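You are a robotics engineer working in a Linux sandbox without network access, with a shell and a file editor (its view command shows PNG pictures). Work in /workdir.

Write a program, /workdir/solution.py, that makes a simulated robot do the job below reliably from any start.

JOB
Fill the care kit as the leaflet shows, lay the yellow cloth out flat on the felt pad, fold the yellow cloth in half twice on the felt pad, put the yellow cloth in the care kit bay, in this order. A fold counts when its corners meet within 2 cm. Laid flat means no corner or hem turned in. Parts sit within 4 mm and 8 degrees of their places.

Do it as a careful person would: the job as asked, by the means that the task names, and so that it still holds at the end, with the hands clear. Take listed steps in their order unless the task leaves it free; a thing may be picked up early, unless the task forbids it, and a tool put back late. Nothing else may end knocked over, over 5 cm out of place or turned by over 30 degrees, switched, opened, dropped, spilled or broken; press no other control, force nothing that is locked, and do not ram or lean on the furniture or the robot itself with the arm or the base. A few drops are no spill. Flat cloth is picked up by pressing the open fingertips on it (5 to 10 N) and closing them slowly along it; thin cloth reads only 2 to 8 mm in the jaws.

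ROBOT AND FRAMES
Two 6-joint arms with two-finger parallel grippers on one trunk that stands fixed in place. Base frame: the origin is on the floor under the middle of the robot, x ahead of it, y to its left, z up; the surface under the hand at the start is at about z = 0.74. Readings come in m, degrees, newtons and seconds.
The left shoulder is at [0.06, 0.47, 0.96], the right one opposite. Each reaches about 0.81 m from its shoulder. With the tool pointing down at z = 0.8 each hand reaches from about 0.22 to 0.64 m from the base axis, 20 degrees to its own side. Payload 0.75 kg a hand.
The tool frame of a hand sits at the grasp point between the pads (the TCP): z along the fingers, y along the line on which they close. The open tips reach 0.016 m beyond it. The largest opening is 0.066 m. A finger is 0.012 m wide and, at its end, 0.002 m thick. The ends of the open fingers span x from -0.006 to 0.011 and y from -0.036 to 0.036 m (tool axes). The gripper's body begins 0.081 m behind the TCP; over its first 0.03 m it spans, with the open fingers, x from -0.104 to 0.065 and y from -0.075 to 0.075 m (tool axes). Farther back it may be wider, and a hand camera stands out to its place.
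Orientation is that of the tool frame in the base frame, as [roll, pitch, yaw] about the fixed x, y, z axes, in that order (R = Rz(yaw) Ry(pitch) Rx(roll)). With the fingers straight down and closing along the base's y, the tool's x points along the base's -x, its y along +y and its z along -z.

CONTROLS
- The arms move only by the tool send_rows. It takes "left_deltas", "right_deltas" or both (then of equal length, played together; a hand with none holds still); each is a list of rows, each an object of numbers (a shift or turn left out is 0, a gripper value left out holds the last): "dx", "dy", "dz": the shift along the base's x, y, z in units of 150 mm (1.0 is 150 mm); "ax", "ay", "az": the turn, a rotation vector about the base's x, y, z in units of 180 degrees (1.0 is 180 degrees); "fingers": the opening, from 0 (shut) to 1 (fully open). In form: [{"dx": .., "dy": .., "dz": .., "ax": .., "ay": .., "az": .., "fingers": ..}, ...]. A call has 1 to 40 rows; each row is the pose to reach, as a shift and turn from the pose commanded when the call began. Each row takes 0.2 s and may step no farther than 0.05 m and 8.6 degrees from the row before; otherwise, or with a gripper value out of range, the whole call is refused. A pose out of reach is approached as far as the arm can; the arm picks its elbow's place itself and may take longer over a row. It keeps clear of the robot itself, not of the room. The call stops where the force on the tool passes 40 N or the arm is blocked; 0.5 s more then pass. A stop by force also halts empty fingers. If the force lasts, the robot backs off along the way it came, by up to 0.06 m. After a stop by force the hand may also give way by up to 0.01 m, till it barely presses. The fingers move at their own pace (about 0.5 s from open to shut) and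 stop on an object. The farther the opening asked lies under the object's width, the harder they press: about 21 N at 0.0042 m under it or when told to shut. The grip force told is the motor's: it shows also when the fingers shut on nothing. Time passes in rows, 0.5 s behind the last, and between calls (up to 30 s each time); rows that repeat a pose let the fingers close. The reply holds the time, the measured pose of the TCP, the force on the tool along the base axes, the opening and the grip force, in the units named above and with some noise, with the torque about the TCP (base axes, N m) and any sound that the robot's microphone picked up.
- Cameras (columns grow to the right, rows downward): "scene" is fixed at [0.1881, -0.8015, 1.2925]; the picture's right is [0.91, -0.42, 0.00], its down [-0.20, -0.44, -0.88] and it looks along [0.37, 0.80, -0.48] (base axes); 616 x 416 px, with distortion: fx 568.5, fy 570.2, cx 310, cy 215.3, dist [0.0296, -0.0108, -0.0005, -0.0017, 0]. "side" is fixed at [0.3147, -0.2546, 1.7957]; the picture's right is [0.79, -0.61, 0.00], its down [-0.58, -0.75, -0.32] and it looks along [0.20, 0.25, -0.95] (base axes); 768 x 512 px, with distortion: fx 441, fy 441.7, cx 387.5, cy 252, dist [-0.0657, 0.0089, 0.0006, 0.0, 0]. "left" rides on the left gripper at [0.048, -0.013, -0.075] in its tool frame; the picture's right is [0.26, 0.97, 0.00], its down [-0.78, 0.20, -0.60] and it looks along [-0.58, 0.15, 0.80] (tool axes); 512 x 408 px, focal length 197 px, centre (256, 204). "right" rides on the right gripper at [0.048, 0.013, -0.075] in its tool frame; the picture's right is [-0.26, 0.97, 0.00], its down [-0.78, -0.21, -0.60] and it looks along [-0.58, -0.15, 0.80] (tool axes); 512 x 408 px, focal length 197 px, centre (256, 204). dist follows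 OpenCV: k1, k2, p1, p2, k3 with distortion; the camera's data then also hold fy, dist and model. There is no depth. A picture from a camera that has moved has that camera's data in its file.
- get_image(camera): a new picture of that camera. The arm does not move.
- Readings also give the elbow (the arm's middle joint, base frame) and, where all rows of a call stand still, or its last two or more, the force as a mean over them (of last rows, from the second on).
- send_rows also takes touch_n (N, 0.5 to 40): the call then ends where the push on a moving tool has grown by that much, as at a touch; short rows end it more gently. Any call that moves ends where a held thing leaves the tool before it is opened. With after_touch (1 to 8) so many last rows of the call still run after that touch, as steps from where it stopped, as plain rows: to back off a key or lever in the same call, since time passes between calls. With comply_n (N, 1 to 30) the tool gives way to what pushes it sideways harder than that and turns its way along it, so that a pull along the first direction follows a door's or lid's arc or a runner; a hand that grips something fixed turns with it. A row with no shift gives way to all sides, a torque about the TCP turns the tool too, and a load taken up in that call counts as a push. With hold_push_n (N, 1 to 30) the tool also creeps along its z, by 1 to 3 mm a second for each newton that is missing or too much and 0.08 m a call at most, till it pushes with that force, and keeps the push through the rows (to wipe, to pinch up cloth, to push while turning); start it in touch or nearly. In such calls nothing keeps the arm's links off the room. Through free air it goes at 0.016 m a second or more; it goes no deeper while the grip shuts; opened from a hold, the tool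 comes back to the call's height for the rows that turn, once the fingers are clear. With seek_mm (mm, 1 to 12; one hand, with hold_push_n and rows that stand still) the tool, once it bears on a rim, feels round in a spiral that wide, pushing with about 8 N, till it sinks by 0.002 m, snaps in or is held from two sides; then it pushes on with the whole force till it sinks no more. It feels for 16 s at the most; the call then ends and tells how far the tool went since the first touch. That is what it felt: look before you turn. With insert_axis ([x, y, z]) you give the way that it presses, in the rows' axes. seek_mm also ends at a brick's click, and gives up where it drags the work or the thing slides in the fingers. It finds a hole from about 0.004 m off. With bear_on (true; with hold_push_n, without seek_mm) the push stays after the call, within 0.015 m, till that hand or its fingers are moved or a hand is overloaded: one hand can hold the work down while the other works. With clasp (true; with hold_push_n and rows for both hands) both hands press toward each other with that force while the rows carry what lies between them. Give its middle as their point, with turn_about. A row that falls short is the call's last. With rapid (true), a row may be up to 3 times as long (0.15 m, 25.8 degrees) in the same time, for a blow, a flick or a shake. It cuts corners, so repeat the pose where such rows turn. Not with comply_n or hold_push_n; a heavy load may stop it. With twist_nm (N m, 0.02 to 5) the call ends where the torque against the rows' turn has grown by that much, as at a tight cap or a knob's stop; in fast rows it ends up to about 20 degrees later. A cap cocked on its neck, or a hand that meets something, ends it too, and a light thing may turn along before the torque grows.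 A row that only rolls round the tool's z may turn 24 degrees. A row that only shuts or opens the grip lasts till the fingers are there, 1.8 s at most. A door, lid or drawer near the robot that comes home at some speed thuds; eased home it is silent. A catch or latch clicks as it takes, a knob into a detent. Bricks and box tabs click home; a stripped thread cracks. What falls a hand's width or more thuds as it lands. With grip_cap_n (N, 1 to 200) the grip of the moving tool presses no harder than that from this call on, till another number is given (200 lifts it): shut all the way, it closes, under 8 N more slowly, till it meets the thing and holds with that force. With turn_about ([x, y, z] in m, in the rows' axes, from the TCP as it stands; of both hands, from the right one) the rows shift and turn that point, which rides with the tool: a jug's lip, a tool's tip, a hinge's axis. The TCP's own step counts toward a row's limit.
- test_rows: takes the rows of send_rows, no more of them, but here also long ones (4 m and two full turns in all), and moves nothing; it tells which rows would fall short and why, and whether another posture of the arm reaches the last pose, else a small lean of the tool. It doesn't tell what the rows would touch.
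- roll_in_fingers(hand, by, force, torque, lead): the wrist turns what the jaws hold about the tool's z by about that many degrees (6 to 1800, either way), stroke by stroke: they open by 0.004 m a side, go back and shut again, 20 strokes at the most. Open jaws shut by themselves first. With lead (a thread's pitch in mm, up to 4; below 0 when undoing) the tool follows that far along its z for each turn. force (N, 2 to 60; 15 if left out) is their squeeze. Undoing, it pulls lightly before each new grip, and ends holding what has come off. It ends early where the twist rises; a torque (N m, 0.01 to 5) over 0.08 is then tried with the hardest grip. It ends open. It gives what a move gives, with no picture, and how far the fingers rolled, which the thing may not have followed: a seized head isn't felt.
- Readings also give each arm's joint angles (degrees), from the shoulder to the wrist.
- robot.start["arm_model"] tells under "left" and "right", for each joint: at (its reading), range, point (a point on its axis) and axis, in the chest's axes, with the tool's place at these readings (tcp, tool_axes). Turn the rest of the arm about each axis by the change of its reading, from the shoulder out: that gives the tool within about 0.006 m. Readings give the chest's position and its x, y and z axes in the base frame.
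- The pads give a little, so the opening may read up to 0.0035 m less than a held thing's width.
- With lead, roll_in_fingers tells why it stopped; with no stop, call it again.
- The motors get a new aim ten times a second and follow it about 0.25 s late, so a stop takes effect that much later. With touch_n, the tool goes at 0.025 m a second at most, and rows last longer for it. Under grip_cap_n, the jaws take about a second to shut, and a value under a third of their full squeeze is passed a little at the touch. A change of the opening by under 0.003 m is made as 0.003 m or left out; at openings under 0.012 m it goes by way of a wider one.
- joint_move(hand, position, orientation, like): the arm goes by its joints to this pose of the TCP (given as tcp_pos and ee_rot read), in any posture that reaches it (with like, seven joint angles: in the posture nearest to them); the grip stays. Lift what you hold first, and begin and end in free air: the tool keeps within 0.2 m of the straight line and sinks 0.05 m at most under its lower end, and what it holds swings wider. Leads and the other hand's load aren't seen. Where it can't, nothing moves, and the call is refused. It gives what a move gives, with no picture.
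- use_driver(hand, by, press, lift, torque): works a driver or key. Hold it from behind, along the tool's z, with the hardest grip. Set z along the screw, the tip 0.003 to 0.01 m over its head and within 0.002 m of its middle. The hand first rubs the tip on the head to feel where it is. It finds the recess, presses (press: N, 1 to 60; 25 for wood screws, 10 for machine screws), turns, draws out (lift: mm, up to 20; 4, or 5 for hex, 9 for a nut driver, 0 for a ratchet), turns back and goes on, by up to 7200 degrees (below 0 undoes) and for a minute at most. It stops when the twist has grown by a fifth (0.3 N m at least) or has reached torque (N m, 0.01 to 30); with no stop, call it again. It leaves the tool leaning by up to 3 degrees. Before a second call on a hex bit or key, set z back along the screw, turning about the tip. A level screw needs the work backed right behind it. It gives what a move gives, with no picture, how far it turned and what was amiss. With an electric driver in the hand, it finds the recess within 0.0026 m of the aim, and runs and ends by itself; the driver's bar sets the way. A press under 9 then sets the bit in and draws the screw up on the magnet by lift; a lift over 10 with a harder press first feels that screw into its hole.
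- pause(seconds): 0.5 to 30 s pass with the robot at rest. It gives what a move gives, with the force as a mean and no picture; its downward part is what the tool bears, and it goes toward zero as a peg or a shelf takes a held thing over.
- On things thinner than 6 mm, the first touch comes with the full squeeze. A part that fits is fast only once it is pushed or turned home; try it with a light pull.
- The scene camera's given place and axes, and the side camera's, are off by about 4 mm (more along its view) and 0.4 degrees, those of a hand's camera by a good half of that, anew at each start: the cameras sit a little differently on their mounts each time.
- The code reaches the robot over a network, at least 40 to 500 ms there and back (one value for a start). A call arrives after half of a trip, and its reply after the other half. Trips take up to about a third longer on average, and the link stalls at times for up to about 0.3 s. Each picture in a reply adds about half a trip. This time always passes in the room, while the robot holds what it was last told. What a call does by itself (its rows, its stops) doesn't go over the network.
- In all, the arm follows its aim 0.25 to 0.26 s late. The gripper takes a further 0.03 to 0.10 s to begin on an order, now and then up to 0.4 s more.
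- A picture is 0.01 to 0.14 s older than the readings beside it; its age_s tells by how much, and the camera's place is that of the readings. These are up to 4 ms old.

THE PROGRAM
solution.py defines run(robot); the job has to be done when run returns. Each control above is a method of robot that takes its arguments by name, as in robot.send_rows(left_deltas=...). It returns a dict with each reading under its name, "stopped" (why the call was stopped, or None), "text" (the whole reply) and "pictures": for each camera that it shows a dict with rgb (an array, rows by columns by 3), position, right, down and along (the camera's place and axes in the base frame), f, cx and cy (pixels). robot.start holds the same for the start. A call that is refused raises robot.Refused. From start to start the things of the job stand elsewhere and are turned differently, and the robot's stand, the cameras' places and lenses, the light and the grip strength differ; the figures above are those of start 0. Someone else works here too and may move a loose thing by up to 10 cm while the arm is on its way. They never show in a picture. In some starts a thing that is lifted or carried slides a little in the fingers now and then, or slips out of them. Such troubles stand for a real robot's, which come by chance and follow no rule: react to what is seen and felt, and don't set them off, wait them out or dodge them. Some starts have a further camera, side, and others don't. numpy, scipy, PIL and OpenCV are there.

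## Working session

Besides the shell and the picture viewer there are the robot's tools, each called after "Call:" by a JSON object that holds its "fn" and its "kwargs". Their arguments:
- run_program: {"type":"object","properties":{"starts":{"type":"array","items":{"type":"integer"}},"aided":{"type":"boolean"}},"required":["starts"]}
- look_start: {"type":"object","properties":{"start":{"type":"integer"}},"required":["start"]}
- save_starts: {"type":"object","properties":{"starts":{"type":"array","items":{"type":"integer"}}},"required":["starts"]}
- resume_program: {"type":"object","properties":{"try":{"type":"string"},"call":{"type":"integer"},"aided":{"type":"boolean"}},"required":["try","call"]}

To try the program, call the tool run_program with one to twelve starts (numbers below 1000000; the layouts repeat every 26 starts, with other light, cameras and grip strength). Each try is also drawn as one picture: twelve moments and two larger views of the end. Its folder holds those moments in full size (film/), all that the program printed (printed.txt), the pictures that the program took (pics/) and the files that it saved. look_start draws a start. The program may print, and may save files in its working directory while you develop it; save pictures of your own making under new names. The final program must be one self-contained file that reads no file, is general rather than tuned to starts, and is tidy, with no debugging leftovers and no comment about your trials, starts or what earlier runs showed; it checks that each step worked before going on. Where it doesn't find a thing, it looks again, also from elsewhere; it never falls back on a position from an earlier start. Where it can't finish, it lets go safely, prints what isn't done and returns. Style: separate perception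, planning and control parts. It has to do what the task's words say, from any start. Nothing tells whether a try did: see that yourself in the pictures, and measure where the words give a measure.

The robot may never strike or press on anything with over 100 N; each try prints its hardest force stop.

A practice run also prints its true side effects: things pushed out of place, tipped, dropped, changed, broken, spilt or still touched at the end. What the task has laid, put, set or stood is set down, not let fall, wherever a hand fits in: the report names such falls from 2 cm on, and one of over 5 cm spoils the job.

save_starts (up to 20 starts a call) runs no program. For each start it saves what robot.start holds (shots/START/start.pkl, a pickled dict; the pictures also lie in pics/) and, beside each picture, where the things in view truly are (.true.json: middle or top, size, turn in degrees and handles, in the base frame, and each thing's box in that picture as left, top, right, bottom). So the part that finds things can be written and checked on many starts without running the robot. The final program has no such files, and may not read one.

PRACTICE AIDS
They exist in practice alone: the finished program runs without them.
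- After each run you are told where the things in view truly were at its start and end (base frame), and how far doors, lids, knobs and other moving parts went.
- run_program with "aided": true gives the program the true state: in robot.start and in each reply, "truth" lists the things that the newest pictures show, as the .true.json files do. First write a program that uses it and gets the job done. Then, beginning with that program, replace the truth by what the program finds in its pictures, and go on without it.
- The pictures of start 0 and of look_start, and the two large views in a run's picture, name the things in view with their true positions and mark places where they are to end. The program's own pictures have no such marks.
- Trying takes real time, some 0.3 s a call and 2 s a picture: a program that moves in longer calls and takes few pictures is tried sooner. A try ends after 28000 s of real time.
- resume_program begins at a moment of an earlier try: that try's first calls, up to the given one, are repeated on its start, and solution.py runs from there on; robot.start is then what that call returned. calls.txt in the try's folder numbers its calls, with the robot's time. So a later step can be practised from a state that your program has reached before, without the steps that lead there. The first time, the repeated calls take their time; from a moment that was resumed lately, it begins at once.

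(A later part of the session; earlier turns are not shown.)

```bash
cd /workdir; cat dev/src/e_zcloth.py dev/src/c_sight.py
```

```text
# ======================================================================================
# Control: hands that pinch the cloth, carry it and slide it
# ======================================================================================


class Pinches:
    """The hands that hold the cloth, each with its rotation relative to the cloth at its pinch."""

    HOVER = 0.07

    def __init__(self, scene, travel):
        self.scene, self.travel, self.grips = scene, travel, {}

    @property
    def obstacles(self):
        return self.scene.others("pad")

    def standing(self):
        return {arm: (arm.posture[None], np.zeros(1)) for arm in self.grips}

    def choose(self, strokes, options, *arguments):
        """For each arm a posture, and the poses of its tool along a stroke, clear of a hand that holds the cloth already."""
        ends = {arm: farthest(arm.kin, stroke) for arm, stroke in strokes.items()}
        things = self.obstacles + [Limb(arm, lower=self.HOVER - 0.02) for arm in self.grips if arm not in strokes]
        cost, postures = side_by_side(self.standing() | {arm: options(arm.kin, end, things, *arguments) for arm, end in ends.items()})
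        if not np.isfinite(cost):
            raise Mishap("the cloth is out of reach")
        LOG("  choose", round(cost, 1), [(postures[arm] / DEG).round().tolist() for arm in strokes])
        return {arm: (postures[arm], *[arm.kin.forward(postures[arm]).shifted(spot.p - ends[arm].p) for spot in stroke])
                for arm, stroke in strokes.items()}

    def hover(self, arm, tool, posture, gap):
        """Goes over a pose of the tool, and tells what is seen from there."""
        over = arm.kin.inverse(tool.raised(self.HOVER), posture, reach=0.604, margin=DEG)
        if over is None:
            raise Mishap("the cloth is out of reach")
        self.travel(arm, over, gap)
        return Cloth([self.scene.look(arm)], self.scene)

    @staticmethod
    def press(arm, tool, push):
        arm.glide(tool.raised(0.02), tool.raised(0.005), pace=0.02)
        arm.settle(tool.raised(0.005), TIPS, 0.0012, 1)
        arm.glide(tool, pace=0.01, push=-UP * push)

    @staticmethod
    def sweep(arm, start, end, gap, push):
        """Works the fingers slowly to an opening, pressed down, while the tool goes from one pose to another."""
        first, last = (arm.kin.inverse(pose, arm.posture, reach=0.6045, margin=DEG) for pose in (start, end))
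        if first is None or last is None:
            raise Mishap("the cloth is out of reach")
        gaps = np.r_[np.linspace(arm.gap, gap, int(abs(gap - arm.gap) / 0.005) + 2)[1:], gap]
        postures = first + (last - first) * ((gaps - arm.gap) / (gap - arm.gap))[:, None]
        force = (unit(end.p - start.p) * [1, 1, 0] * min(0.8 * push, 4) - UP * push)
        try:
            perform({arm: [arm.lead(posture, np.sign(last - first), force) for posture in postures]}, list(gaps))
        except Interrupted:
            arm.grip(gap)

    def pinch(self, corners, turn=0.0):
        """Pinches corners, a finger on each side of the line that halves them."""
        strokes = {arm: pinch_stroke(corner, self.scene) for arm, corner in corners.items()}
        for arm, (posture, wide, shut) in self.choose(strokes, pinch_options, turn).items():
            corner, shift = corners[arm], np.zeros(3)
            for gap, push in ((PINCH_GAP, 5), (PINCH_GAP + 0.006, 8), (PINCH_GAP + 0.012, 8)):
                seen = self.hover(arm, wide.shifted(shift), posture, gap)
                closer = seen.corner_near(corner.point + shift, 0.022) if corner.angle < np.pi else None
                if closer and closer.flaw < max(1, corner.flaw):
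                    shift = (closer.point - corner.point) * [1, 1, 0]
                elif not seen.covers(tip_of(shut) + shift, 0.006):
                    raise Mishap("the corner is no longer where it was")
                self.press(arm, wide.shifted(shift), push)
                self.sweep(arm, wide.shifted(shift), shut.shifted(shift), 0, push)
                LOG("  pinch", arm.hand, closer and round(closer.flaw, 1), TRUE(corner.point + shift), ((tip_of(arm.pose) - tip_of(shut) - shift) * 1000).round().tolist(), "gap", arm.gap)
                if self.holds(arm):
                    break
                arm.glide(arm.pose.raised(0.03))
            self.grips[arm] = strokes[arm][1].R.T @ shut.R
            self.check(arm)
        self.carry([self.now(0.025)])

    def scoop(self, cloth, spots, layers, sides=None):
        """The inner finger holds the cloth down at a spot, and the outer one sweeps the edge up against it."""
        bite = BITES[layers]
        strokes = {arm: (spot, spot.shifted(-spot.R[:, 0] * bite / 2)) for arm, spot in spots.items()}
        for arm, (posture, tool, _) in self.choose(strokes, scoop_options, 2 * DEG * layers, sides).items():
            for deeper, aside, steeper in ((0, 0, 0.8), (0.003, 0.006, 1.8), (-0.003, -0.006, 2.8), (0.002, 0, -0.5), (0, 0.01, 1.3)):
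                spot, gap = spots[arm].shifted(spots[arm].R[:, 1] * aside), bite + deeper + 0.009
                seen = self.hover(arm, scoop_pose(spot, tool.R, gap, 2 * DEG * layers), posture, gap)
                shift = bite + deeper - seen.depth(spot)
                if not seen.agrees(cloth, spot.p, layers) or abs(shift) > 0.02:
                    LOG("  shift", shift, seen.agrees(cloth, spot.p, layers))
                    raise Mishap("the cloth is no longer where it was")
                spot = spot.shifted(spot.R[:, 0] * shift)
                if self.sweep_up(arm, spot, tool.R, layers, steeper * DEG):
                    break
                self.lay_back(arm, spot)
            else:
                raise Mishap("the edge of the cloth can't be taken up")
            self.grips[arm] = spot.R.T @ tool.R

    def sweep_up(self, arm, spot, R, layers, steeper):
        """One try at scooping, and a lift. Tells whether the jaws hold the cloth, with no layer left behind."""
        gap, push = arm.gap, 5 if layers == 1 else 10
        tilts = np.full(2, LAYER * layers / gap)
        if layers > 1:
            tilts = self.feel_tilt(arm, spot, R, tilts[0], push) + steeper + np.array([-1, 2.4 * layers]) * DEG
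        wide, shut = scoop_pose(spot, R, gap, tilts[0]), scoop_pose(spot, R, 0, tilts[1])
        if layers > 1:
            arm.glide(wide, push=-UP * push)
        else:
            self.press(arm, wide, push)
        self.sweep(arm, wide, shut, 0, push)
        LOG("  scoop", arm.hand, (tilts / DEG).round(1), ((tip_of(arm.pose) - spot.p) * 1000).round(1), "gap", arm.gap)
        arm.glide(arm.pose.raised(0.02), pace=0.01)
        if layers == 4:
            seen = Cloth([self.scene.look(arm)], self.scene)
            for beside in np.array([0.016, 0.026]) * np.sign(arm.pose.R[:, 0] @ spot.R[:, 1]):
                LOG("  under", [int(seen.covers(spot.apply([x, beside, 0]), 0.002)) for x in np.arange(-0.045, 0.001, 0.005)])
            SNAP()
        if layers != 2 or not self.holds(arm):
            LOG("  lifted", arm.gap)
            return arm.gap > 0.0013
        arm.glide(shut.shifted(spot.R @ [0.04, 0, 0.042]), pace=0.012)
        seen = Cloth([self.scene.look(arm)], self.scene)
        beside = 0.022 * np.sign(arm.pose.R[:, 0] @ spot.R[:, 1])
        LOG("  lifted", arm.gap, [int(seen.covers(spot.apply([x, beside, 0]), 0.003)) for x in np.arange(-0.035, 0.021, 0.005)]); SNAP()
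        return arm.gap > 0.0013 and not seen.covers(spot.apply([-0.008, beside, 0]), 0.003)

    def feel_tilt(self, arm, spot, R, guess, push):
        """The tilt at which both fingertips bear, from the hand's heights as it rests on the one and on the other."""
        poses = [scoop_pose(spot, R, arm.gap, guess + offset * DEG) for offset in (-4, 5)]
        self.press(arm, poses[0], push)
        first = arm.pose
        arm.glide(poses[1], push=-UP * push)
        tilts = [np.arcsin(pose.R[2, 1]) * np.sign(R[:, 1] @ spot.R[:, 0]) for pose in (first, arm.pose)]
        felt = np.mean(tilts) + (tip_of(first) - tip_of(arm.pose))[2] / arm.gap
        LOG("  felt", round(felt / DEG, 1), round(guess / DEG, 1))
        return felt if abs(felt - guess) < 3 * DEG else guess

    @staticmethod
    def lay_back(arm, spot):
        """Brings what the jaws may hold back to a spot, and lets it go."""
        tool = Pose(arm.pose.R, spot.apply([-0.006, 0, 0.007]) - arm.pose.R @ TIPS)
        arm.glide(tool, pace=0.012)
        arm.grip(0.025)
        arm.glide(tool.shifted(spot.R @ [-0.008, 0, 0.035]))

    def slide(self, arm, cloth, start, end):
        """Draws the cloth along under the open fingertips."""
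        stroke = [nip(self.scene.ground(point), bearing(end - start)) for point in (start, end)]
        posture, first, last = self.choose({arm: stroke}, pinch_options)[arm]
        if not self.hover(arm, first, posture, OPENING).agrees(cloth, start):
            raise Mishap("the cloth is no longer where it was")
        self.draw(arm, first, last)

    def rub(self, arm, cloth, spot, stroke):
        """Draws a spot near the edge along under the shut fingertips. Its x points away from that edge."""
        posture, first, last = self.choose({arm: (spot, spot.shifted(stroke))}, scoop_options, 0)[arm]
        seen = self.hover(arm, first, posture, 0.03)
        shift = cloth.depth(spot) - seen.depth(spot)
        if not seen.agrees(cloth, spot.p):
            raise Mishap("the cloth is no longer where it was")
        shift = spot.R[:, 0] * (shift if abs(shift) < 0.015 else 0)
        arm.grip(0.004)
        self.draw(arm, first.shifted(shift), last.shifted(shift))

    def draw(self, arm, start, end, push=3):
        self.press(arm, start, push)
        with suppress(Interrupted):
            arm.glide(end, pace=0.01, push=-UP * push)
        PIC(arm)
        arm.glide(arm.pose.raised(0.01), arm.pose.raised(0.06))

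    def now(self, rise=0.0):
        """The stop at which the hands are, or one above it."""
        return {arm: Pose(arm.pose.R @ grip.T, tip_of(arm.pose) + UP * rise) for arm, grip in self.grips.items()}

    @property
    def span(self):
        return np.linalg.norm(np.ptp([spot.p for spot in self.now().values()], axis=0))

    def stretch(self, arm, other):
        """Draws one hand away from the other till the cloth holds it back. Tells how far apart they may be."""
        with suppress(Interrupted):
            while self.span < 0.31:
                before, away = self.span, unit(tip_of(arm.pose) - tip_of(other.pose))
                arm.glide(arm.pose.shifted(away * 0.022), pace=0.011)
                self.check(arm, other)
                if self.span < before + 0.014:
                    break
        return self.span - 0.008

    def turn(self, arm, R):
        """Turns a hand about its fingertips, as near to a rotation as it can."""
        self.move([{arm: Pose(R @ self.grips[arm].T, tip_of(arm.pose))}], ease=0.15)

    @staticmethod
    def holds(arm):
        return 0.0009 < arm.gap < 0.018

    def check(self, *arms):
        if not all(map(self.holds, arms)):
            raise Mishap("the cloth is not in the fingers")

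    def move(self, stops, pace=0.025, ease=1.0):
        """Passes through stops, each a spot by arm. `ease` is how freely the hands may turn from what the spots ask for."""
        course = [{arm: arm.posture for arm in stops[0]}]
        for stop in stops:
            cost, postures = side_by_side(self.standing() | {
                arm: carry_options(arm.kin, spot, self.grips[arm], self.obstacles, course[-1][arm], ease) for arm, spot in stop.items()})
            if not np.isfinite(cost):
                LOG("  no way", {arm.hand: spot.p.round(3) for arm, spot in stop.items()})
                raise Mishap("the cloth can't be carried there")
            course.append(postures)
        lines = [tip_line({arm: (a[arm], b[arm]) for arm in stops[0]}, pace) for a, b in zip(course, course[1:])]
        perform({arm: arm.script([posture for line in lines for posture in line[arm]]) for arm in stops[0]})

    def carry(self, stops, pace=0.025):
        self.move(stops, pace)
        self.check(*self.grips)

    def leave(self, stop):
        """Sets scooped edges down at a stop, and draws the opened fingers out from under them."""
        self.carry([stop], pace=0.012)
        for arm, spot in stop.items():
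            arm.settle(Pose(arm.pose.R, spot.p - arm.pose.R @ TIPS), TIPS, 0.0015, 2)
        LOG("  leave", [((tip_of(arm.pose) - spot.p) * 1000).round().tolist() for arm, spot in stop.items()]); SNAP()
        for arm in stop:
            arm.grip(arm.gap + 0.014)
        backs = [{arm: spot.shifted(UP * rise - arm.pose.R[:, 2] * back) for arm, spot in self.now().items()} for back, rise in ((0.03, 0), (0.03, 0.05))]
        try:
            self.move(backs, pace=0.012, ease=0.3)
        finally:
            self.grips.clear()

    def comb(self, arm, spot, gap=0.04):
        """Sets an end that is turned over down at a spot, opens the jaws ahead of it, and tips its standing edge forward."""
        def tool(opening, tilt, ahead=0.0, rise=0.0):
            return scoop_pose(spot.shifted(spot.R @ [opening + ahead, 0, rise]), R, opening, tilt * DEG)

        side = -90 * np.sign(arm.pose.R[:, 1] @ spot.R[:, 0])
        R = self.choose({arm: (spot, spot.shifted(0.075 * spot.R[:, 0]))}, scoop_options, 0, {arm.kin: [side]})[arm][1].R
        arm.glide(tool(arm.gap, -20), pace=0.012)
        arm.settle(tool(arm.gap, -20), TIPS, 0.0015, 2)
        self.check(arm)
        gaps = np.linspace(arm.gap, gap, 6)[1:]
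        postures = [arm.posture_for(tool(opening, tilt), arm.posture) for opening, tilt in zip(gaps, (-10, -3, 2, 4, 4))]
        perform({arm: arm.script(postures)}, [*gaps, gap, gap])
        del self.grips[arm]
        arm.glide(tool(gap, 6, 0.008, 0.01), tool(gap, 12, 0.025, 0.016), tool(gap, 14, 0.048, 0.012), pace=0.008)
        arm.glide(arm.pose.raised(0.04))
        PIC(arm)

    def smooth(self, arm, corner, outward, layers=1, push=3):
        """One finger holds the top layer down while the other strokes it out to a corner."""
        spot = nip(self.scene.ground(corner - outward * 0.064) + UP * 0.0013 * (layers - 1), bearing(outward))
        posture, tool, _ = self.choose({arm: (spot, spot.shifted(0.06 * outward))}, scoop_options, 0)[arm]
        shut, wide = (scoop_pose(spot.shifted(outward * gap), tool.R, gap, tilt * DEG) for gap, tilt in ((0.006, 8), (0.062, 2)))
        self.hover(arm, shut, posture, 0.006)
        self.press(arm, shut, push)
        self.sweep(arm, shut, wide, 0.062, push)
        PIC(arm)
        arm.glide(arm.pose.raised(0.01), arm.pose.raised(0.05))

    def release(self, *arms, gap=PINCH_GAP + 0.004, push=3):
        """Presses the pinches down and draws them out smooth as the fingers open; then lifts the hands."""
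        for arm in arms:
            spot = self.now()[arm]
            down = arm.pose.shifted(self.scene.ground(spot.p) - spot.p)
            with suppress(Mishap):
                if push:
                    arm.glide(down, pace=0.01, push=-UP * push)
                    self.sweep(arm, down, down.shifted(-heading_vector(spot.yaw) * gap / 2), gap, push)
            if arm.gap < gap / 2:
                arm.grip(gap)
        with suppress(Mishap):
            if arms:
                self.move([{arm: self.now(rise)[arm] for arm in arms} for rise in (0.012, 0.08)])
        for arm in arms:
            del self.grips[arm]


def PIC(arm):
    pass


def TRUE(point):
    pass


# ======================================================================================
# Perception: the cloth's silhouette and its corners
# ======================================================================================

CELL = 0.001
CELLS = np.stack(np.meshgrid(np.arange(0.12, 0.80, CELL), np.arange(-0.45, 0.72, CELL), [TABLE]), -1)[:, :, 0]


def bearing(vector):
    return np.arctan2(vector[1], vector[0])


def fit_line(points):
    """A point of the line through points, its direction from the first to the last, and their largest distance from it."""
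    middle = points.mean(0)
    along = np.linalg.svd(points - middle, full_matrices=False)[2][0]
    along *= np.sign(along @ (points[-1] - points[0]))
    return middle, along, np.abs(np.cross(points - middle, along)[:, 2]).max()


@dataclass
class Corner:
    """A corner of the silhouette, with the directions and straight lengths of the two edges that leave it.

    Its flaw is under 1 where it looks like a corner of the cloth that lies open."""

    point: np.ndarray
    edges: np.ndarray
    lengths: np.ndarray
    angle: float
    flaw: float

    @staticmethod
    def straight(point, inward):
        """A point of an edge, taken as a corner."""
        return Corner(point, np.array([inward, inward]), np.zeros(2), np.pi, np.inf)

    @property
    def inward(self):
        return unit(self.edges.sum(0))


class Cloth:
    """The largest yellow patch in some views, as it lies on the table. `cut` marks where its outline is out of sight."""

    def __init__(self, views, scene):
        cells = scene.ground(CELLS) + UP * 0.002
        total, weight = 0, 1e-6
        for view in views:
            tray = np.zeros_like(view.clear)
            view.paint(tray, scene.things["tray"].pose.apply(TRAY.corners), 1, margin=1)
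            yellow = np.where(tray > 0, view.yellowness(np.inf) - 0.28, view.yellowness(150) - 0.22)
            trust = np.minimum(cv2.distanceTransform(view.clear.astype(np.uint8), cv2.DIST_L2, 3) / 20, 1) ** 2
            laid = sample(np.dstack([yellow, trust]), view.project(cells))
            total, weight = total + laid[..., 0] * laid[..., 1], weight + laid[..., 1]
        self.unseen = ndimage.binary_dilation(weight < 1e-3, iterations=3)
        patch = cv2.morphologyEx((total / weight > 0.001).astype(np.uint8), cv2.MORPH_OPEN, np.ones((3, 3)))
        contours = cv2.findContours(patch, cv2.RETR_EXTERNAL, cv2.CHAIN_APPROX_NONE)[0]
        contour = max(contours, key=cv2.contourArea, default=np.zeros((1, 1, 2), np.int32))
        self.area = (cv2.contourArea(contour) + len(contour) / 2) * CELL ** 2
        self.patch = cv2.drawContours(np.zeros_like(patch), [contour], 0, 1, -1)
        self.found, self.corners = self.area > 0.03 ** 2, []
        if self.found:
            self.middle = cells[self.patch > 0].mean(0)
            self._trace(contour[::-1, 0])
            self.corners = [corner for corner in map(self._corner, self._bends()) if corner]

    def _trace(self, contour):
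        """The outline, anticlockwise, in steps of one cell."""
        points = ndimage.gaussian_filter1d(CELLS[contour[:, 1], contour[:, 0]], 1.2, axis=0, mode="wrap")
        way = np.r_[0, np.cumsum(np.linalg.norm(np.diff(points, axis=0), axis=1))]
        steps = np.arange(0, way[-1], CELL)
        self.outline = np.stack([np.interp(steps, way, values) for values in points.T], -1)
        self.cut = np.interp(steps, way, self.unseen[contour[:, 1], contour[:, 0]]) > 0

    def _bends(self):
        before, after = self.outline - np.roll(self.outline, 14, 0), np.roll(self.outline, -14, 0) - self.outline
        turn = np.arctan2(np.cross(before, after)[:, 2], (before * after).sum(1))
        return np.flatnonzero((turn > 35 * DEG) & (turn == ndimage.maximum_filter1d(turn, 31, mode="wrap")))

    def _corner(self, index):
        arms = [(index + way * np.arange(300)) % len(self.outline) for way in (1, -1)]
        if any(self.cut[arm[:20]].any() for arm in arms):
            return None
        middles, edges, wobbles = map(np.array, zip(*[fit_line(self.outline[arm[6:30]]) for arm in arms]))
        angle = np.arccos(np.clip(edges[0] @ edges[1], -1, 1))
        meeting = middles[0] + edges[0] * np.linalg.lstsq((edges * [[1], [-1]]).T, middles[1] - middles[0], rcond=None)[0][0]
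        tip = self.outline[index]
        blunt = np.linalg.norm(self.outline - meeting, axis=1).min()
        lengths = []
        for arm, middle, edge in zip(arms, middles, edges):
            offsets = self.outline[arm[6:]] - middle
            astray = (np.abs(np.cross(offsets, edge)[:, 2]) > 0.003 + 0.12 * np.abs(offsets @ edge)) | self.cut[arm[6:]]
            lengths.append((6 + np.argmax(np.r_[astray, True])) * CELL)
        flaw = max(abs(angle - np.pi / 2) / (18 * DEG), blunt / 0.005, wobbles.max() / 0.0022)
        return Corner(meeting if blunt < 0.004 else tip, edges, np.array(lengths), angle, flaw)

    def covers(self, point, within):
        """Whether the cloth lies near a point, as far as that can be seen."""
        near = np.linalg.norm((CELLS - point)[..., :2], axis=-1) < within
        return bool(self.patch[near].any() or self.unseen[near].any())

    def depth(self, spot):
        """How far back along its x the outline lies from a pose; infinite where that isn't seen."""
        points = spot.local(self.outline[~self.cut]) if self.found else np.zeros((0, 3))
        return -min(points[np.abs(points[:, 1]) < 0.004, 0], default=-np.inf)

    def corner_near(self, point, within):
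        """The least flawed corner near a point, or None."""
        near = [corner for corner in self.corners if np.hypot(*(corner.point - point)[:2]) < within]
        return min(near, key=lambda corner: corner.flaw + np.hypot(*(corner.point - point)[:2]) / within, default=None)

    def tip(self, direction):
        """What sticks out farthest in a direction, as a corner."""
        point = self.outline[np.argmax(np.where(self.cut, -np.inf, self.outline @ direction))]
        return self.corner_near(point, 0.02) or Corner.straight(point, -direction)

    def inside(self, point, distance):
        """The middle of the cloth at a distance from a point of its outline, as a corner that faces that point."""
        cells = CELLS[self.patch > 0]
        ring = cells[np.abs(np.hypot(*(cells - point).T[:2]) - distance) < 0.005]
        inward = unit((ring.mean(0) - point) * [1, 1, 0])
        return Corner.straight(point + inward * distance, inward)

    def squared(self, corner, frame):
        """Where two edges along a frame's axes meet, going by their parts beyond a corner's tip, which may be curled."""
        points, meeting = frame.local(self.outline[~self.cut]), frame.local(corner.point)
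        offsets = np.abs(points - meeting)
        for across, along in ((0, 1), (1, 0)):
            edge = (np.abs(offsets[:, along] - 0.043) < 0.018) & (offsets[:, across] < 0.024)
            if edge.sum() > 10:
                meeting[across] = np.median(points[edge, across])
        return frame.apply(meeting)

    def box(self):
        """The least rectangle round it: the pose of its middle, turned by 45 degrees at most, and its sides."""
        centre, _, angle = cv2.minAreaRect(self.outline[:, :2].astype(np.float32))
        pose = upright(*centre, self.middle[2], wrap(angle * DEG, np.pi / 2))
        return pose, np.ptp(pose.local(self.outline), axis=0)[:2]

    def quadrangle(self):
        """Its near right, far right, far left and near left corner."""
        return [self.tip(heading_vector(self.box()[0].yaw + turn * DEG)) for turn in (-135, -45, 45, 135)]

    def rectangle(self):
        """The points of its quadrangle, squared."""
        return [self.squared(corner, self.box()[0]) for corner in self.quadrangle()]

    def worst_corner(self):
        """The corner of its quadrangle that lies farthest from its place, and that place, going by the other three.

        The axes of that pose run along the hems, outward."""
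        corners = self.quadrangle()
        points = np.array([corner.point for corner in corners])
        hems = np.linalg.norm(points - np.roll(points, 1, 0), axis=1)
        diagonals = np.linalg.norm(points - np.roll(points, 2, 0), axis=1)
        faults = np.abs(hems - 0.276) + np.abs(np.roll(hems, -1) - 0.276) + np.abs(diagonals - 0.39)
        worst = np.argmax(faults + [0.012 * min(corner.flaw, 2.5) for corner in corners])
        _, before, opposite, after = np.roll(points, -worst, 0)
        yaw = bearing(unit(before - opposite) + unit(after - opposite)) - np.pi / 4
        return corners[worst], upright(*(opposite + rot_z(yaw) @ [0.277, 0.277, 0]), yaw)

    def nearest(self, point):
        return self.outline[np.argmin(np.linalg.norm(self.outline - point, axis=1))]

    def beyond(self, pose, half):
        """How far it sticks out of a rectangle."""
        return (np.abs(pose.local(self.outline)[:, :2]) - half).max()

    def is_flat(self, share, hem, flaw):
        """Whether it covers a share of its full area, with no hem shorter and no corner more flawed than given."""
        corners = self.quadrangle()
        return self.area > share * CLOTH_SIDE ** 2 and all(
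            corner.flaw < flaw and np.linalg.norm(corner.point - last.point) > hem for corner, last in zip(corners, np.roll(corners, 1)))

    def folds(self):
        """How often it is neatly folded in half, the first crease lying across; None if it lies otherwise."""
        corners, sides = self.quadrangle(), self.box()[1] / CLOTH_SIDE
        area = self.area / CLOTH_SIDE ** 2
        LOG("shape", round(area, 3), (sides * 280).round(), [round(1000 * np.linalg.norm(a.point - b.point)) for a, b in zip(corners, corners[1:] + corners)], round(area / sides.prod(), 2), [round(float(corner.flaw), 1) for corner in corners], [TRUE(corner.point) and TRUE(corner.point)[:2] for corner in corners], REL())
        if self.is_flat(0.93, 0.258, 1.6) or self.is_flat(0.965, 0.258, 2.1):
            return 0
        for folds, nominal in ((1, [0.5, 1]), (2, [0.5, 0.5])):
            if np.abs(sides - nominal).max() < 0.075 and area > 0.83 * sides.prod():
                return folds
        return None

    def agrees(self, earlier, point, layers=1):
        """Whether what is seen of the outline around a point lies where it lay. A thick pile looks larger from close by."""
        seen = self.outline[~self.cut & (np.hypot(*(self.outline - point).T[:2]) < 0.14)][::4] if self.found else []
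        return len(seen) > 10 and np.percentile(cdist(seen, earlier.outline[::4]).min(1), 70) < 0.008 + 0.005 * layers


def REL():
    pass


def table_edge(view):
    """How near to the robot the table is seen to reach."""
    bare = sample((view.likelihood("table") > 10) * view.clear, view.project(CELLS))
    wide = np.flatnonzero((bare > 0.5).sum(0) * CELL > 0.2)
    return CELLS[0, wide[0], 0] if len(wide) else np.inf
```

```bash
cd /workdir; cat dev/m_all.py dev/m_r.py dev/cz.py dev/cs.py dev/build.py; ls runs | tail -30
```

```text
import sys; sys.path.insert(0,'/workdir/dev')
import cz,lib
from cz import *
STATE['real']=900; STATE['grace']=350
FULL=()
lib.VARIANT=lambda: START not in (105,107,110,114,117)
def body(J,W,r):
    K=J.K=KitWork(J); full=START in FULL
    J.survey() if full else quick_survey(J)
    LOG('survey done',r.last['clock'],r.n)
    try:
        if full: K.fill(); cz.parts_report(); LOG('FILLED',J.clock,[p.name for p in K.missing])
        W.finish()
        if full: K.fill()
        for a in J.arms: J.park(a)
    finally:
        print('missing',full and [p.name for p in K.missing],'stage',W.stage,W.stowed); r.get_image(camera='scene'); cz.parts_report()
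run=main(body)
import sys; sys.path.insert(0,'/workdir/dev')
import lib
from cz import *
STATE['real']=300
lib.FIRM=lambda:1
def stop(*a): raise TimeUp()
ClothWork.open_up=stop
Job.find_tray=lambda s:0
def body(J,W,r):
    W.effort=0; H=W.hands
    try:
        W.step()
        c=W.look(W.around,.3); c.folds(); LOG('beyond',c.beyond(W.bay,BAY.half))
        near,far=c.rectangle()[:2]; out=unit(np.cross(far-near,UP))
        H.smooth(J.right,(near+far)/2-out*.006,out,4,6)
    except Mishap as m: LOG('MISHAP',m); W.put_down()
run=main(body,'142_start120',216)
"""cloth pipeline helpers (development only)"""
import sys; sys.path.insert(0,'/workdir/dev')
import lib
from lib import *
from rec import *
import traceback,ck,time,os
START=int(os.getcwd().split('start')[-1]) if 'start' in os.getcwd() else -1
STATE={}
def truth():
    r=STATE['r']; t=r.truth.get('yellow cloth')
    return t
def corners(): return np.array(truth()['own_corners'])
def SHOW(c,views,size=300,half=.21):
    r=STATE['r']; v=views[-1]
    m=c.middle if c.found else v.on_level(np.array([256,115.]),FELT)
    g=np.stack(np.meshgrid(np.linspace(m[1]+half,m[1]-half,size),np.linspace(m[0]+half,m[0]-half,size)),-1)[...,::-1]; g=np.dstack([g,np.full((size,size),FELT)])
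    im=np.clip(sample(v.rgb,v.project(g))*.85,0,255).astype(np.uint8).copy()
    px=lambda p:tuple(np.round([(m[1]+half-p[1])/2/half*(size-1),(m[0]+half-p[0])/2/half*(size-1)]).astype(int).tolist())
    if c.found:
        for p in c.outline[c.cut][::4]: cv2.circle(im,px(p),0,(255,0,255),-1)
        for k in c.corners:
            if k.flaw<2.5: cv2.putText(im,f'{k.flaw:.1f}',px(k.point-k.inward*.02+[-.005,.015,0]),0,.4,(0,255,0) if k.flaw<1 else (255,255,255),1)
    t=truth()
    if t:
        for k in corners(): cv2.circle(im,px(k),2,(255,0,0),-1)
    cv2.putText(im,f"{r.n} {r.tag} {c.area/.0784:.2f} {t and t['lies_open']}",(2,12),0,.42,(255,60,60),1)
    cv2.imwrite(f'show_{r.n:04d}.png',im[...,::-1])
lib.SHOW=SHOW
def TRUE(p):
    if not truth(): return None
    d=p-corners(); d=d[np.argmin(np.linalg.norm(d,axis=1))]; return (d*1000).round().astype(int).tolist()
lib.TRUE=TRUE
def wrapped(cls,name):
    f=getattr(cls,name)
    def g(s,*a,**k):
        r=STATE['r']; r.tag=name; lib.LOG(f'[{r.n}] t={r.last["clock"]:.0f} {name}'); return f(s,*a,**k)
    setattr(cls,name,g)
for n in 'mend lower_hem take_lowest take_apex take_neighbour lay_flat slide fold_once fold_again put_down stow'.split():
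    if hasattr(ClothWork,n): wrapped(ClothWork,n)
def main(body,run=None,n=None):
    def run_(robot):
        r=STATE['r']=Rec(robot)
        if isinstance(run,list): J=ck.load(r,*ck.find(robot.start,run))
        elif run: J=ck.load(r,run,n)
        else: J=Job(r)
        if not hasattr(J,'W'): J.W=ClothWork(J)
        STATE['J']=J
        try: body(J,J.W,r)
        except TimeUp: print('time up')
        except Exception: print(traceback.format_exc()[-500:])
        ck.save(J,r); r.done()
    return run_
def quick_survey(J):
    tray = J.find_landmark("tray", J.right, [(0.53, -0.08), (0.5, 0.1), (0.55, -0.3)])
    for view in ((0.28, 60, 0), (0.30, -50, 20), (0.33, 0, 40)): J.look_at(J.right, tray, *view)
    for view in ((0.32, 0, 15), (0.30, -40, 35)): J.look_at(J.left, tray, *view)
    pad = J.find_landmark("pad", J.left, [(0.55, tray[1] + 0.32), (0.55, 0.4), (0.5, 0.15)])
    views=[J.look_at(J.left, pad, *view) for view in ((0.30, 60, 0), (0.30, -60, 10), (0.33, 20, 30))]
    J.scene.find("leaflet", views)
def spread(groups=None):
    K=corners(); D=cdist(K,K); return np.sort(D[np.triu_indices(4,1)]*1000).round().astype(int).tolist()
def rel():
    K=corners(); return ((K-K[0])*1000).round().astype(int).tolist(), round(float(K[0,2]),3), spread()
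lib.REL=lambda: truth() and (truth()["lies_open"],*rel()[::2])
def close(J,W,r,tag,at,d=.2):
    r.tag=tag; W.view(J.left,np.array(at),d)
class TimeUp(Exception): pass
def late(extra=0):
    if time.time()-STATE['r'].t0>STATE.get('real',1500)+extra: LOG('TIME',lib.REL()); raise TimeUp()
_step=ClothWork.step
def step(s):
    ck.save(s.job,STATE['r']); late(0 if s.stage is None else STATE.get('grace',100)); _step(s)
    if s.stowed: LOG('DONE',s.job.clock,lib.REL())
ClothWork.step=step
_lay=ClothWork.lay
def lay(s,*a):
    late(); return _lay(s,*a)
ClothWork.lay=lay
def snap():
    r=STATE['r']; t=r.tag; r.tag='snap'; r.get_image(camera='scene'); r.tag=t
    if truth(): LOG('  snap',[(tip_of(a.pose)*1000).round().tolist() for a in STATE['J'].arms],(corners()*1000).round().astype(int).tolist(),r.last['left_finger_gap'],r.last['right_finger_gap'])
lib.SNAP=snap
_st=Pinches.stretch
def _stretch(s,*a):
    v=_st(s,*a); lib.LOG('  span',round(v,3)); return v
Pinches.stretch=_stretch
def in_tray(name):
    r=STATE['r']; t=r.truth.get(name); T=r.truth.get('care kit tray')
    if not t or not T: return None
    p=[p for p in PARTS if p.name==name][0]; d=upright(*T['centre'][:2],TABLE,(T['yaw']+90)*DEG).local([*t['centre'][:2],t['foot_top_z'][0]])-p.seat.p
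    return (d*1000).round().astype(int).tolist(),t['tilt'],round(float(wrap((t['yaw']-T['yaw']-90)*DEG-p.turn,p.symmetry)/DEG)) if p.symmetry else 0
lib.PEEK=lambda arm,part: LOG('  true',in_tray(part.name))
def parts_report(): LOG('PARTS',[in_tray(p.name) for p in PARTS])
_at=KitWork.attempt
def _attempt(s,action,*a):
    r=STATE['r']; r.tag=a[0].name if a else action.__name__
    late(100)
    LOG(f'[{r.n}] t={r.last["clock"]:.0f} {r.tag}'); _at(s,action,*a)
KitWork.attempt=_attempt
def pic(arm):
    r=STATE['r']; t=r.tag; r.tag='snap'; r.get_image(camera=arm.hand); r.tag=t
    if truth(): LOG('  pic',(tip_of(arm.pose)*1000).round().tolist(),(corners()*1000).round().astype(int).tolist(),arm.gap)
lib.PIC=pic
"""cs.py RUN [starts]: one compact line a start, for the cloth"""
import sys,glob,re
for d in sorted(glob.glob(f'/workdir/runs/{int(sys.argv[1]):03d}_*')):
    s=d.split('start')[1]
    if len(sys.argv)>2 and s not in sys.argv[2].split(','): continue
    L=open(d+'/log.txt').read().split('\n'); k=[i for i,l in enumerate(L) if l.startswith(('FILLED','survey done'))]; out=[]
    for l in L[k[-1] if k else 0:]:
        if m:=re.match(r'\[(\d+)\] t=(\d+) (\w+)',l):
            if m[3] not in('lower_hem','put_down'): out.append(m[1]+':'+m[3].replace('take_','').replace('neighbour','nb').replace('lowest','lo').replace('lay_',''))
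        elif m:=re.match(r'shape ([\d.]+) \[(.*?)\]',l):
            sp=re.findall(r'\[([\d, ]+)\]\)$',l); sp=sp and list(map(int,sp[0].split(',')))
            out.append(f"<{float(m[1]):.2f}"+(f" {sp[0]},{sp[1]},{sp[5]}" if sp and float(m[1])<.55 and sp!=[40,89,98,149,181,181] else '')+'>')
        elif l.startswith('MISHAP'): out.append('!'+l[7:45])
        elif l.startswith('  mend True'): out.append('rub')
        elif l.startswith('  tip '): out.append(' '.join(l.split()[-2:])[:-3])
        elif l.startswith('  apex '): out.append(l.split()[-1][0])
        elif l.startswith('  spread'): out.append(l.split()[-1][0])
        elif l.startswith(('DONE','TIME','FILLED')): out.append(l[:12])
        elif 'STOPPED' in l and 'force' in l: out.append('FORCE')
    print('==',s,' '.join(out))
"""usage: build.py [dev main file]  -> dev/lib.py (always) and solution.py"""
import glob,sys
src=''.join(open(f).read() for f in sorted(glob.glob('/workdir/dev/src/[a-z]_*.py')))
open('/workdir/dev/lib.py','w').write(src)
if len(sys.argv)>1:
    open('/workdir/solution.py','w').write(src if sys.argv[1]=='final' else open('/workdir/dev/'+sys.argv[1]).read())
136_start79
136_start80
136_start82
136_start83
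136_start85
136_start88
136_start89
136_start90
136_start92
137_start65
138_start83
139_start83
140_start83
141_start83
142_start105
142_start106
142_start107
142_start109
142_start110
142_start112
142_start113
142_start114
142_start115
142_start117
142_start120
142_start121
143_start83
144_start120
145_start120
146_start120
```

```bash
cd /workdir; python dev/cs.py 142; for r in 141_start83 143_start83 145_start120 146_start120; do echo == $r; grep -E "snap|choose|stow|scoop|felt|shape|pic" runs/$r/log.txt | cut -c1-330; done
```

```text
== 105 <0.21> 42:lo 0.5 Fa 56:apex F 75:nb T 95:flat <0.97> 111:mend rub <0.89> 124:mend <0.99> 137:slide <0.98> 149:mend <1.00> 162:fold_once <0.51 6,13,277> 232:fold_again <0.26 7,11,18> 263:stow <0.25 15,20,31> 285:stow <0.23 14,17,28> DONE 500.3 (
== 106 <0.20> 42:lo 0.6 T 56:apex T 79:flat <0.70> 102:lo 0.6 T 115:apex F 138:nb T 158:flat TIME (0.54, 
== 107 <0.20> 40:lo 3.2 Fa 54:apex F 74:nb T 94:flat <0.96> 110:mend 110:slide <0.97> 124:mend rub <0.85> 141:mend <0.98> 157:slide <0.98> 171:slide <0.97> 184:mend <0.97> 199:mend TIME (0.98, 
== 109 <0.20> 41:lo 2.1 Fa 55:apex !the cloth is not in the fingers <0.27 84,99,257> 76:lo 0.7 T 91:apex F 113:nb T 134:flat <0.97> 150:slide <0.97> 165:fold_once <0.50 6,6,275> 241:fold_again TIME (0.25, 
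== 110 <0.21> 41:lo !the cloth is not in the fingers <0.21 45,65,133> 57:lo 1.7 Fa 2.3 Fa 3.5 Fa 81:apex F 102:nb F 120:flat <0.77> 155:flat TIME (0.73, 
== 112 <0.20> 41:lo 0.6 T 55:apex T 78:flat <0.73> 100:lo 1.1 Fa 114:apex F 134:nb T 157:flat TIME (0.45, 
== 113 <0.20> 40:lo 1.6 Fa 55:apex F 75:nb F !the corner is no longer where it was <0.56> 110:lo 2.5 Fa 124:apex F 142:nb F 171:flat TIME (0.91, 
== 114 <0.20> 41:lo 0.5 Fa 55:apex F 78:nb F 96:flat <0.37 99,142,252> 120:lo 0.7 Fa 0.8 Fa 0.6 Fa 145:apex F 164:nb TIME (0.2, [
== 115 <0.20> !the cloth is not in the fingers <0.20 37,90,175> 55:lo !the cloth is not in the fingers <0.18 50,50,89> 70:lo 1.6 Fa 1.0 Fa 2.1 Fa 96:apex F 115:nb F 138:flat TIME (0.74, 
== 117 <0.20> 42:lo 0.9 Fa 64:apex F 83:nb F 101:flat <0.72> 127:lo inf Fa FORCE !stopped (right hand): the force on the <0.29 55,90,235> 150:lo 0.2 Fa 164:apex TIME (0.16, 
== 120 <0.20> 40:lo 0.5 T 54:apex F 76:nb T 97:flat <0.96> 112:slide <0.97> 127:slide <0.98> 137:fold_once <0.51 10,12,278> 189:fold_again <0.26 8,8,18> 219:stow <0.27 6,14,29> 240:stow !the cloth is out of reach <0.26 6,14,29> 243:stow !the cloth is out of reach <0.26 6,14,29> DONE 402.8 (
== 121 <0.21> 42:lo 0.7 T 56:apex T 78:flat <0.63> 101:lo 1.2 Fa 115:apex F 135:nb T 155:flat TIME (0.51, 
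== 141_start83
shape 0.502 [141. 287.] [137, 288, 141, 276] 0.97 [0.4, 0.6, 0.6, 0.4] [[-1, -6], [131, -10], [142, 13], [2, -4]] (0.51, [[0, 0, 0], [-20, 274, 0], [-20, 271, 7], [5, 9, 2]], [8, 10, 263, 266, 272, 275])
  choose 0.0 [[21.0, 34.0, 103.0, 5.0, 42.0, 20.0]]
  felt 1.8 2.0
  scoop left [1.6 7.4] [4.1 4.3 1.1] gap 0.0071
  snap [[455.0, 243.0, 785.0], [380.0, -470.0, 982.0]] [[425, 52, 744], [418, 267, 787], [412, 254, 802], [427, 63, 746]] 0.0041 0.0161
  choose 0.6 [[52.0, 62.0, 45.0, -15.0, 65.0, 61.0]]
  pic [468.0, 18.0, 812.0] [[425, 52, 744], [426, 70, 773], [435, 53, 759], [423, 61, 746]] 0.04
  choose 0.0 [[49.0, 57.0, 55.0, -0.0, 68.0, 14.0]]
  pic [444.0, 73.0, 748.0] [[425, 52, 744], [426, 63, 759], [434, 50, 752], [419, 61, 745]] 0.0626
shape 0.255 [147. 143.] [139, 141, 141, 130] 0.95 [1.0, 0.4, 0.7, 0.4] [[-5, 3], [125, 4], [130, 132], [-11, 121]] (0.26, [[0, 0, 0], [0, 11, 15], [9, -2, 8], [-6, 9, 1]], [11, 12, 15, 17, 19, 20])
[238] t=437 stow
  stow right [ 0.019  0.188 -0.003] 94
  choose 12.6 [[57.0, 67.0, 45.0, -29.0, 33.0, 56.0]]
  felt 2.7 3.9
  scoop right [ 1.5 13.1] [ 9.1 -4.6  6.8] gap 0.0069
  snap [[443.0, 142.0, 1003.0], [500.0, 86.0, 770.0]] [[436, 54, 762], [432, 68, 782], [445, 54, 774], [432, 57, 759]] 0.066 0.0048
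  pic [500.0, 86.0, 770.0] [[436, 54, 762], [432, 68, 782], [445, 54, 774], [432, 57, 759]] 0.0048
  snap [[443.0, 142.0, 1004.0], [462.0, -131.0, 757.0]] [[395, -154, 750], [396, -143, 781], [405, -158, 769], [393, -152, 750]] 0.066 0.0053
  pic [462.0, -131.0, 757.0] [[395, -154, 750], [396, -143, 781], [405, -158, 770], [393, -152, 750]] 0.0053
shape 0.26 [149. 144.] [132, 141, 148, 144] 0.95 [1.1, 0.4, 0.8, 0.3] [[-3, -7], [128, 9], [130, 142], [-13, 125]] (0.26, [[0, 0, 0], [3, -2, 13], [8, -8, 7], [-5, 2, 0]], [5, 10, 13, 13, 16, 18])
== 143_start83
shape 0.502 [141. 287.] [137, 288, 141, 277] 0.97 [0.4, 0.5, 0.6, 0.4] [[-1, -6], [131, -10], [142, 13], [2, -4]] (0.51, [[0, 0, 0], [-20, 274, 0], [-20, 271, 7], [5, 9, 2]], [8, 10, 263, 266, 272, 275])
  choose 0.0 [[21.0, 34.0, 103.0, 5.0, 42.0, 20.0]]
  felt 2.1 2.0
  scoop left [1.9 7.7] [4.3 5.1 1.1] gap 0.0083
  snap [[455.0, 243.0, 786.0], [380.0, -470.0, 982.0]] [[424, 53, 744], [432, 276, 784], [414, 263, 801], [426, 64, 746]] 0.0041 0.0161
  choose 0.6 [[52.0, 62.0, 45.0, -15.0, 65.0, 61.0]]
  pic [468.0, 18.0, 813.0] [[424, 53, 744], [443, 93, 782], [429, 70, 772], [426, 62, 746]] 0.0405
  choose 0.0 [[49.0, 57.0, 56.0, -0.0, 68.0, 14.0]]
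  pic [444.0, 72.0, 748.0] [[424, 53, 744], [425, 65, 757], [427, 56, 755], [419, 60, 745]] 0.0616
shape 0.254 [144. 143.] [137, 141, 141, 134] 0.96 [1.0, 0.4, 0.6, 0.4] [[1, -4], [135, -1], [131, 130], [-10, 118]] (0.26, [[0, 0, 0], [0, 11, 15], [3, 1, 11], [-5, 7, 1]], [9, 11, 11, 14, 15, 19])
[241] t=445 stow
  stow left [-0.023  0.197 -0.003] 2
  choose 1.5 [[55.0, 64.0, 44.0, 14.0, 43.0, -43.0]]
  felt 2.7 4.4
  scoop left [ 1.5 13.1] [-1.1 -4.7  4.4] gap 0.0053
  snap [[451.0, 96.0, 766.0], [475.0, -126.0, 976.0]] [[427, 69, 744], [445, 73, 792], [438, 64, 787], [430, 67, 750]] 0.0048 0.066
  pic [451.0, 96.0, 766.0] [[427, 69, 744], [445, 73, 792], [438, 64, 787], [430, 67, 750]] 0.0048
  snap [[525.0, -85.0, 909.0], [497.0, -156.0, 976.0]] [[499, -108, 887], [565, -84, 915], [506, -117, 929], [502, -115, 901]] 0.0048 0.066
  pic [525.0, -85.0, 909.0] [[499, -108, 887], [565, -84, 915], [506, -117, 929], [502, -115, 901]] 0.0048
  snap [[426.0, -120.0, 779.0], [473.0, -127.0, 969.0]] [[420, -136, 747], [459, -127, 800], [405, -153, 785], [410, -148, 755]] 0.0048 0.066
  pic [426.0, -120.0, 779.0] [[420, -136, 747], [459, -127, 800], [405, -153, 785], [410, -148, 755]] 0.0048
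  snap [[418.0, -117.0, 756.0], [474.0, -126.0, 970.0]] [[418, -144, 747], [451, -117, 772], [404, -149, 779], [401, -152, 748]] 0.0048 0.066
shape 0.246 [142. 145.] [140, 143, 143, 123] 0.94 [0.4, 0.4, 0.7, 0.6] [[-7, -8], [84, -46], [74, 96], [-67, 74]] (0.25, [[0, 0, 0], [32, 29, 30], [-21, -13, 22], [-17, -12, 3]], [19, 21, 33, 53, 68, 69])
== 145_start120
shape 0.258 [147. 141.] [138, 138, 146, 139] 0.98 [1.0, 0.5, 0.8, 0.5] [[1, -4], [132, -6], [132, 132], [-2, 124]] (0.27, [[0, 0, 0], [-6, 4, 8], [-1, -6, -5], [6, -5, -2]], [8, 8, 8, 11, 17, 18])
[220] t=367 stow
  stow left [ 0.043  0.27  -0.003] -90
  choose 0.0 [[29.0, 43.0, 84.0, 9.0, 49.0, 23.0]]
  felt 2.9 4.1
  scoop left [ 1.7 13.3] [2.3 4.2 1.9] gap 0.0081
  snap [[484.0, 205.0, 764.0], [379.0, -471.0, 983.0]] [[419, 102, 751], [416, 111, 757], [417, 98, 744], [425, 96, 747]] 0.0081 0.0156
  pic [484.0, 205.0, 764.0] [[419, 102, 751], [416, 111, 757], [417, 98, 744], [425, 96, 747]] 0.0081
  snap [[467.0, -148.0, 885.0], [379.0, -471.0, 984.0]] [[533, -56, 748], [448, -152, 767], [424, -118, 747], [461, 2, 748]] 0.0079 0.0156
  pic [467.0, -148.0, 885.0] [[533, -56, 748], [448, -152, 767], [424, -118, 747], [461, 2, 748]] 0.0079
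  snap [[460.0, -40.0, 775.0], [379.0, -471.0, 984.0]] [[535, -57, 749], [446, -154, 757], [422, -107, 747], [464, 2, 747]] 0.0083 0.0156
  pic [460.0, -40.0, 775.0] [[535, -57, 749], [446, -154, 757], [422, -107, 747], [464, 2, 747]] 0.0083
  snap [[460.0, -36.0, 757.0], [379.0, -471.0, 984.0]] [[535, -57, 747], [445, -149, 761], [422, -107, 748], [465, 3, 747]] 0.0083 0.0156
shape 0.204 [129. 153.] [104, 140, 109, 114] 0.81 [2.1, 0.8, 3.8, 0.6] [[0, -7], [12, -77], [22, -11], [-31, 47]] (0.2, [[0, 0, 0], [-89, -95, 8], [-113, -50, -1], [-70, 60, -2]], [52, 92, 118, 124, 130, 156])
== 146_start120
shape 0.258 [146. 141.] [136, 136, 146, 138] 0.98 [1.1, 0.8, 0.7, 0.4] [[1, -4], [130, -4], [132, 132], [-2, 123]] (0.27, [[0, 0, 0], [-6, 4, 8], [-1, -6, -5], [6, -5, -2]], [8, 8, 8, 11, 17, 18])
[220] t=367 stow
  stow left [ 0.038  0.206 -0.003] 91
  choose 0.0 [[41.0, 62.0, 46.0, -5.0, 79.0, 44.0]]
  felt 3.1 3.9
  scoop left [ 2.9 13.5] [-0.8 -5.7  1.9] gap 0.0042
  snap [[480.0, 132.0, 764.0], [379.0, -471.0, 983.0]] [[421, 124, 795], [411, 128, 795], [434, 107, 758], [436, 113, 782]] 0.0039 0.0156
  snap [[458.0, -106.0, 758.0], [379.0, -471.0, 984.0]] [[398, -121, 775], [392, -121, 771], [417, -131, 747], [420, -132, 769]] 0.0037 0.0156
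  snap [[469.0, -113.0, 759.0], [379.0, -471.0, 984.0]] [[410, -125, 778], [404, -129, 774], [430, -141, 747], [433, -139, 772]] 0.0037 0.0156
  pic [469.0, -113.0, 759.0] [[410, -125, 778], [404, -129, 774], [430, -141, 747], [433, -139, 772]] 0.0037
  snap [[467.0, -114.0, 841.0], [379.0, -471.0, 984.0]] [[414, -144, 759], [404, -136, 763], [428, -138, 747], [427, -148, 749]] 0.0417 0.0156
shape 0.268 [150. 150.] [134, 134, 146, 143] 0.93 [1.9, 0.8, 0.8, 0.4] [[-13, -5], [120, 0], [110, 134], [-12, 124]] (0.27, [[0, 0, 0], [-10, 8, 4], [14, 6, -12], [13, -4, -10]], [10, 13, 17, 19, 29, 29])
  choose 0.0 [[44.0, 59.0, 49.0, -0.0, 71.0, 38.0]]
  pic [471.0, -105.0, 750.0] [[414, -146, 755], [402, -139, 754], [425, -139, 747], [424, -148, 750]] 0.0622
```

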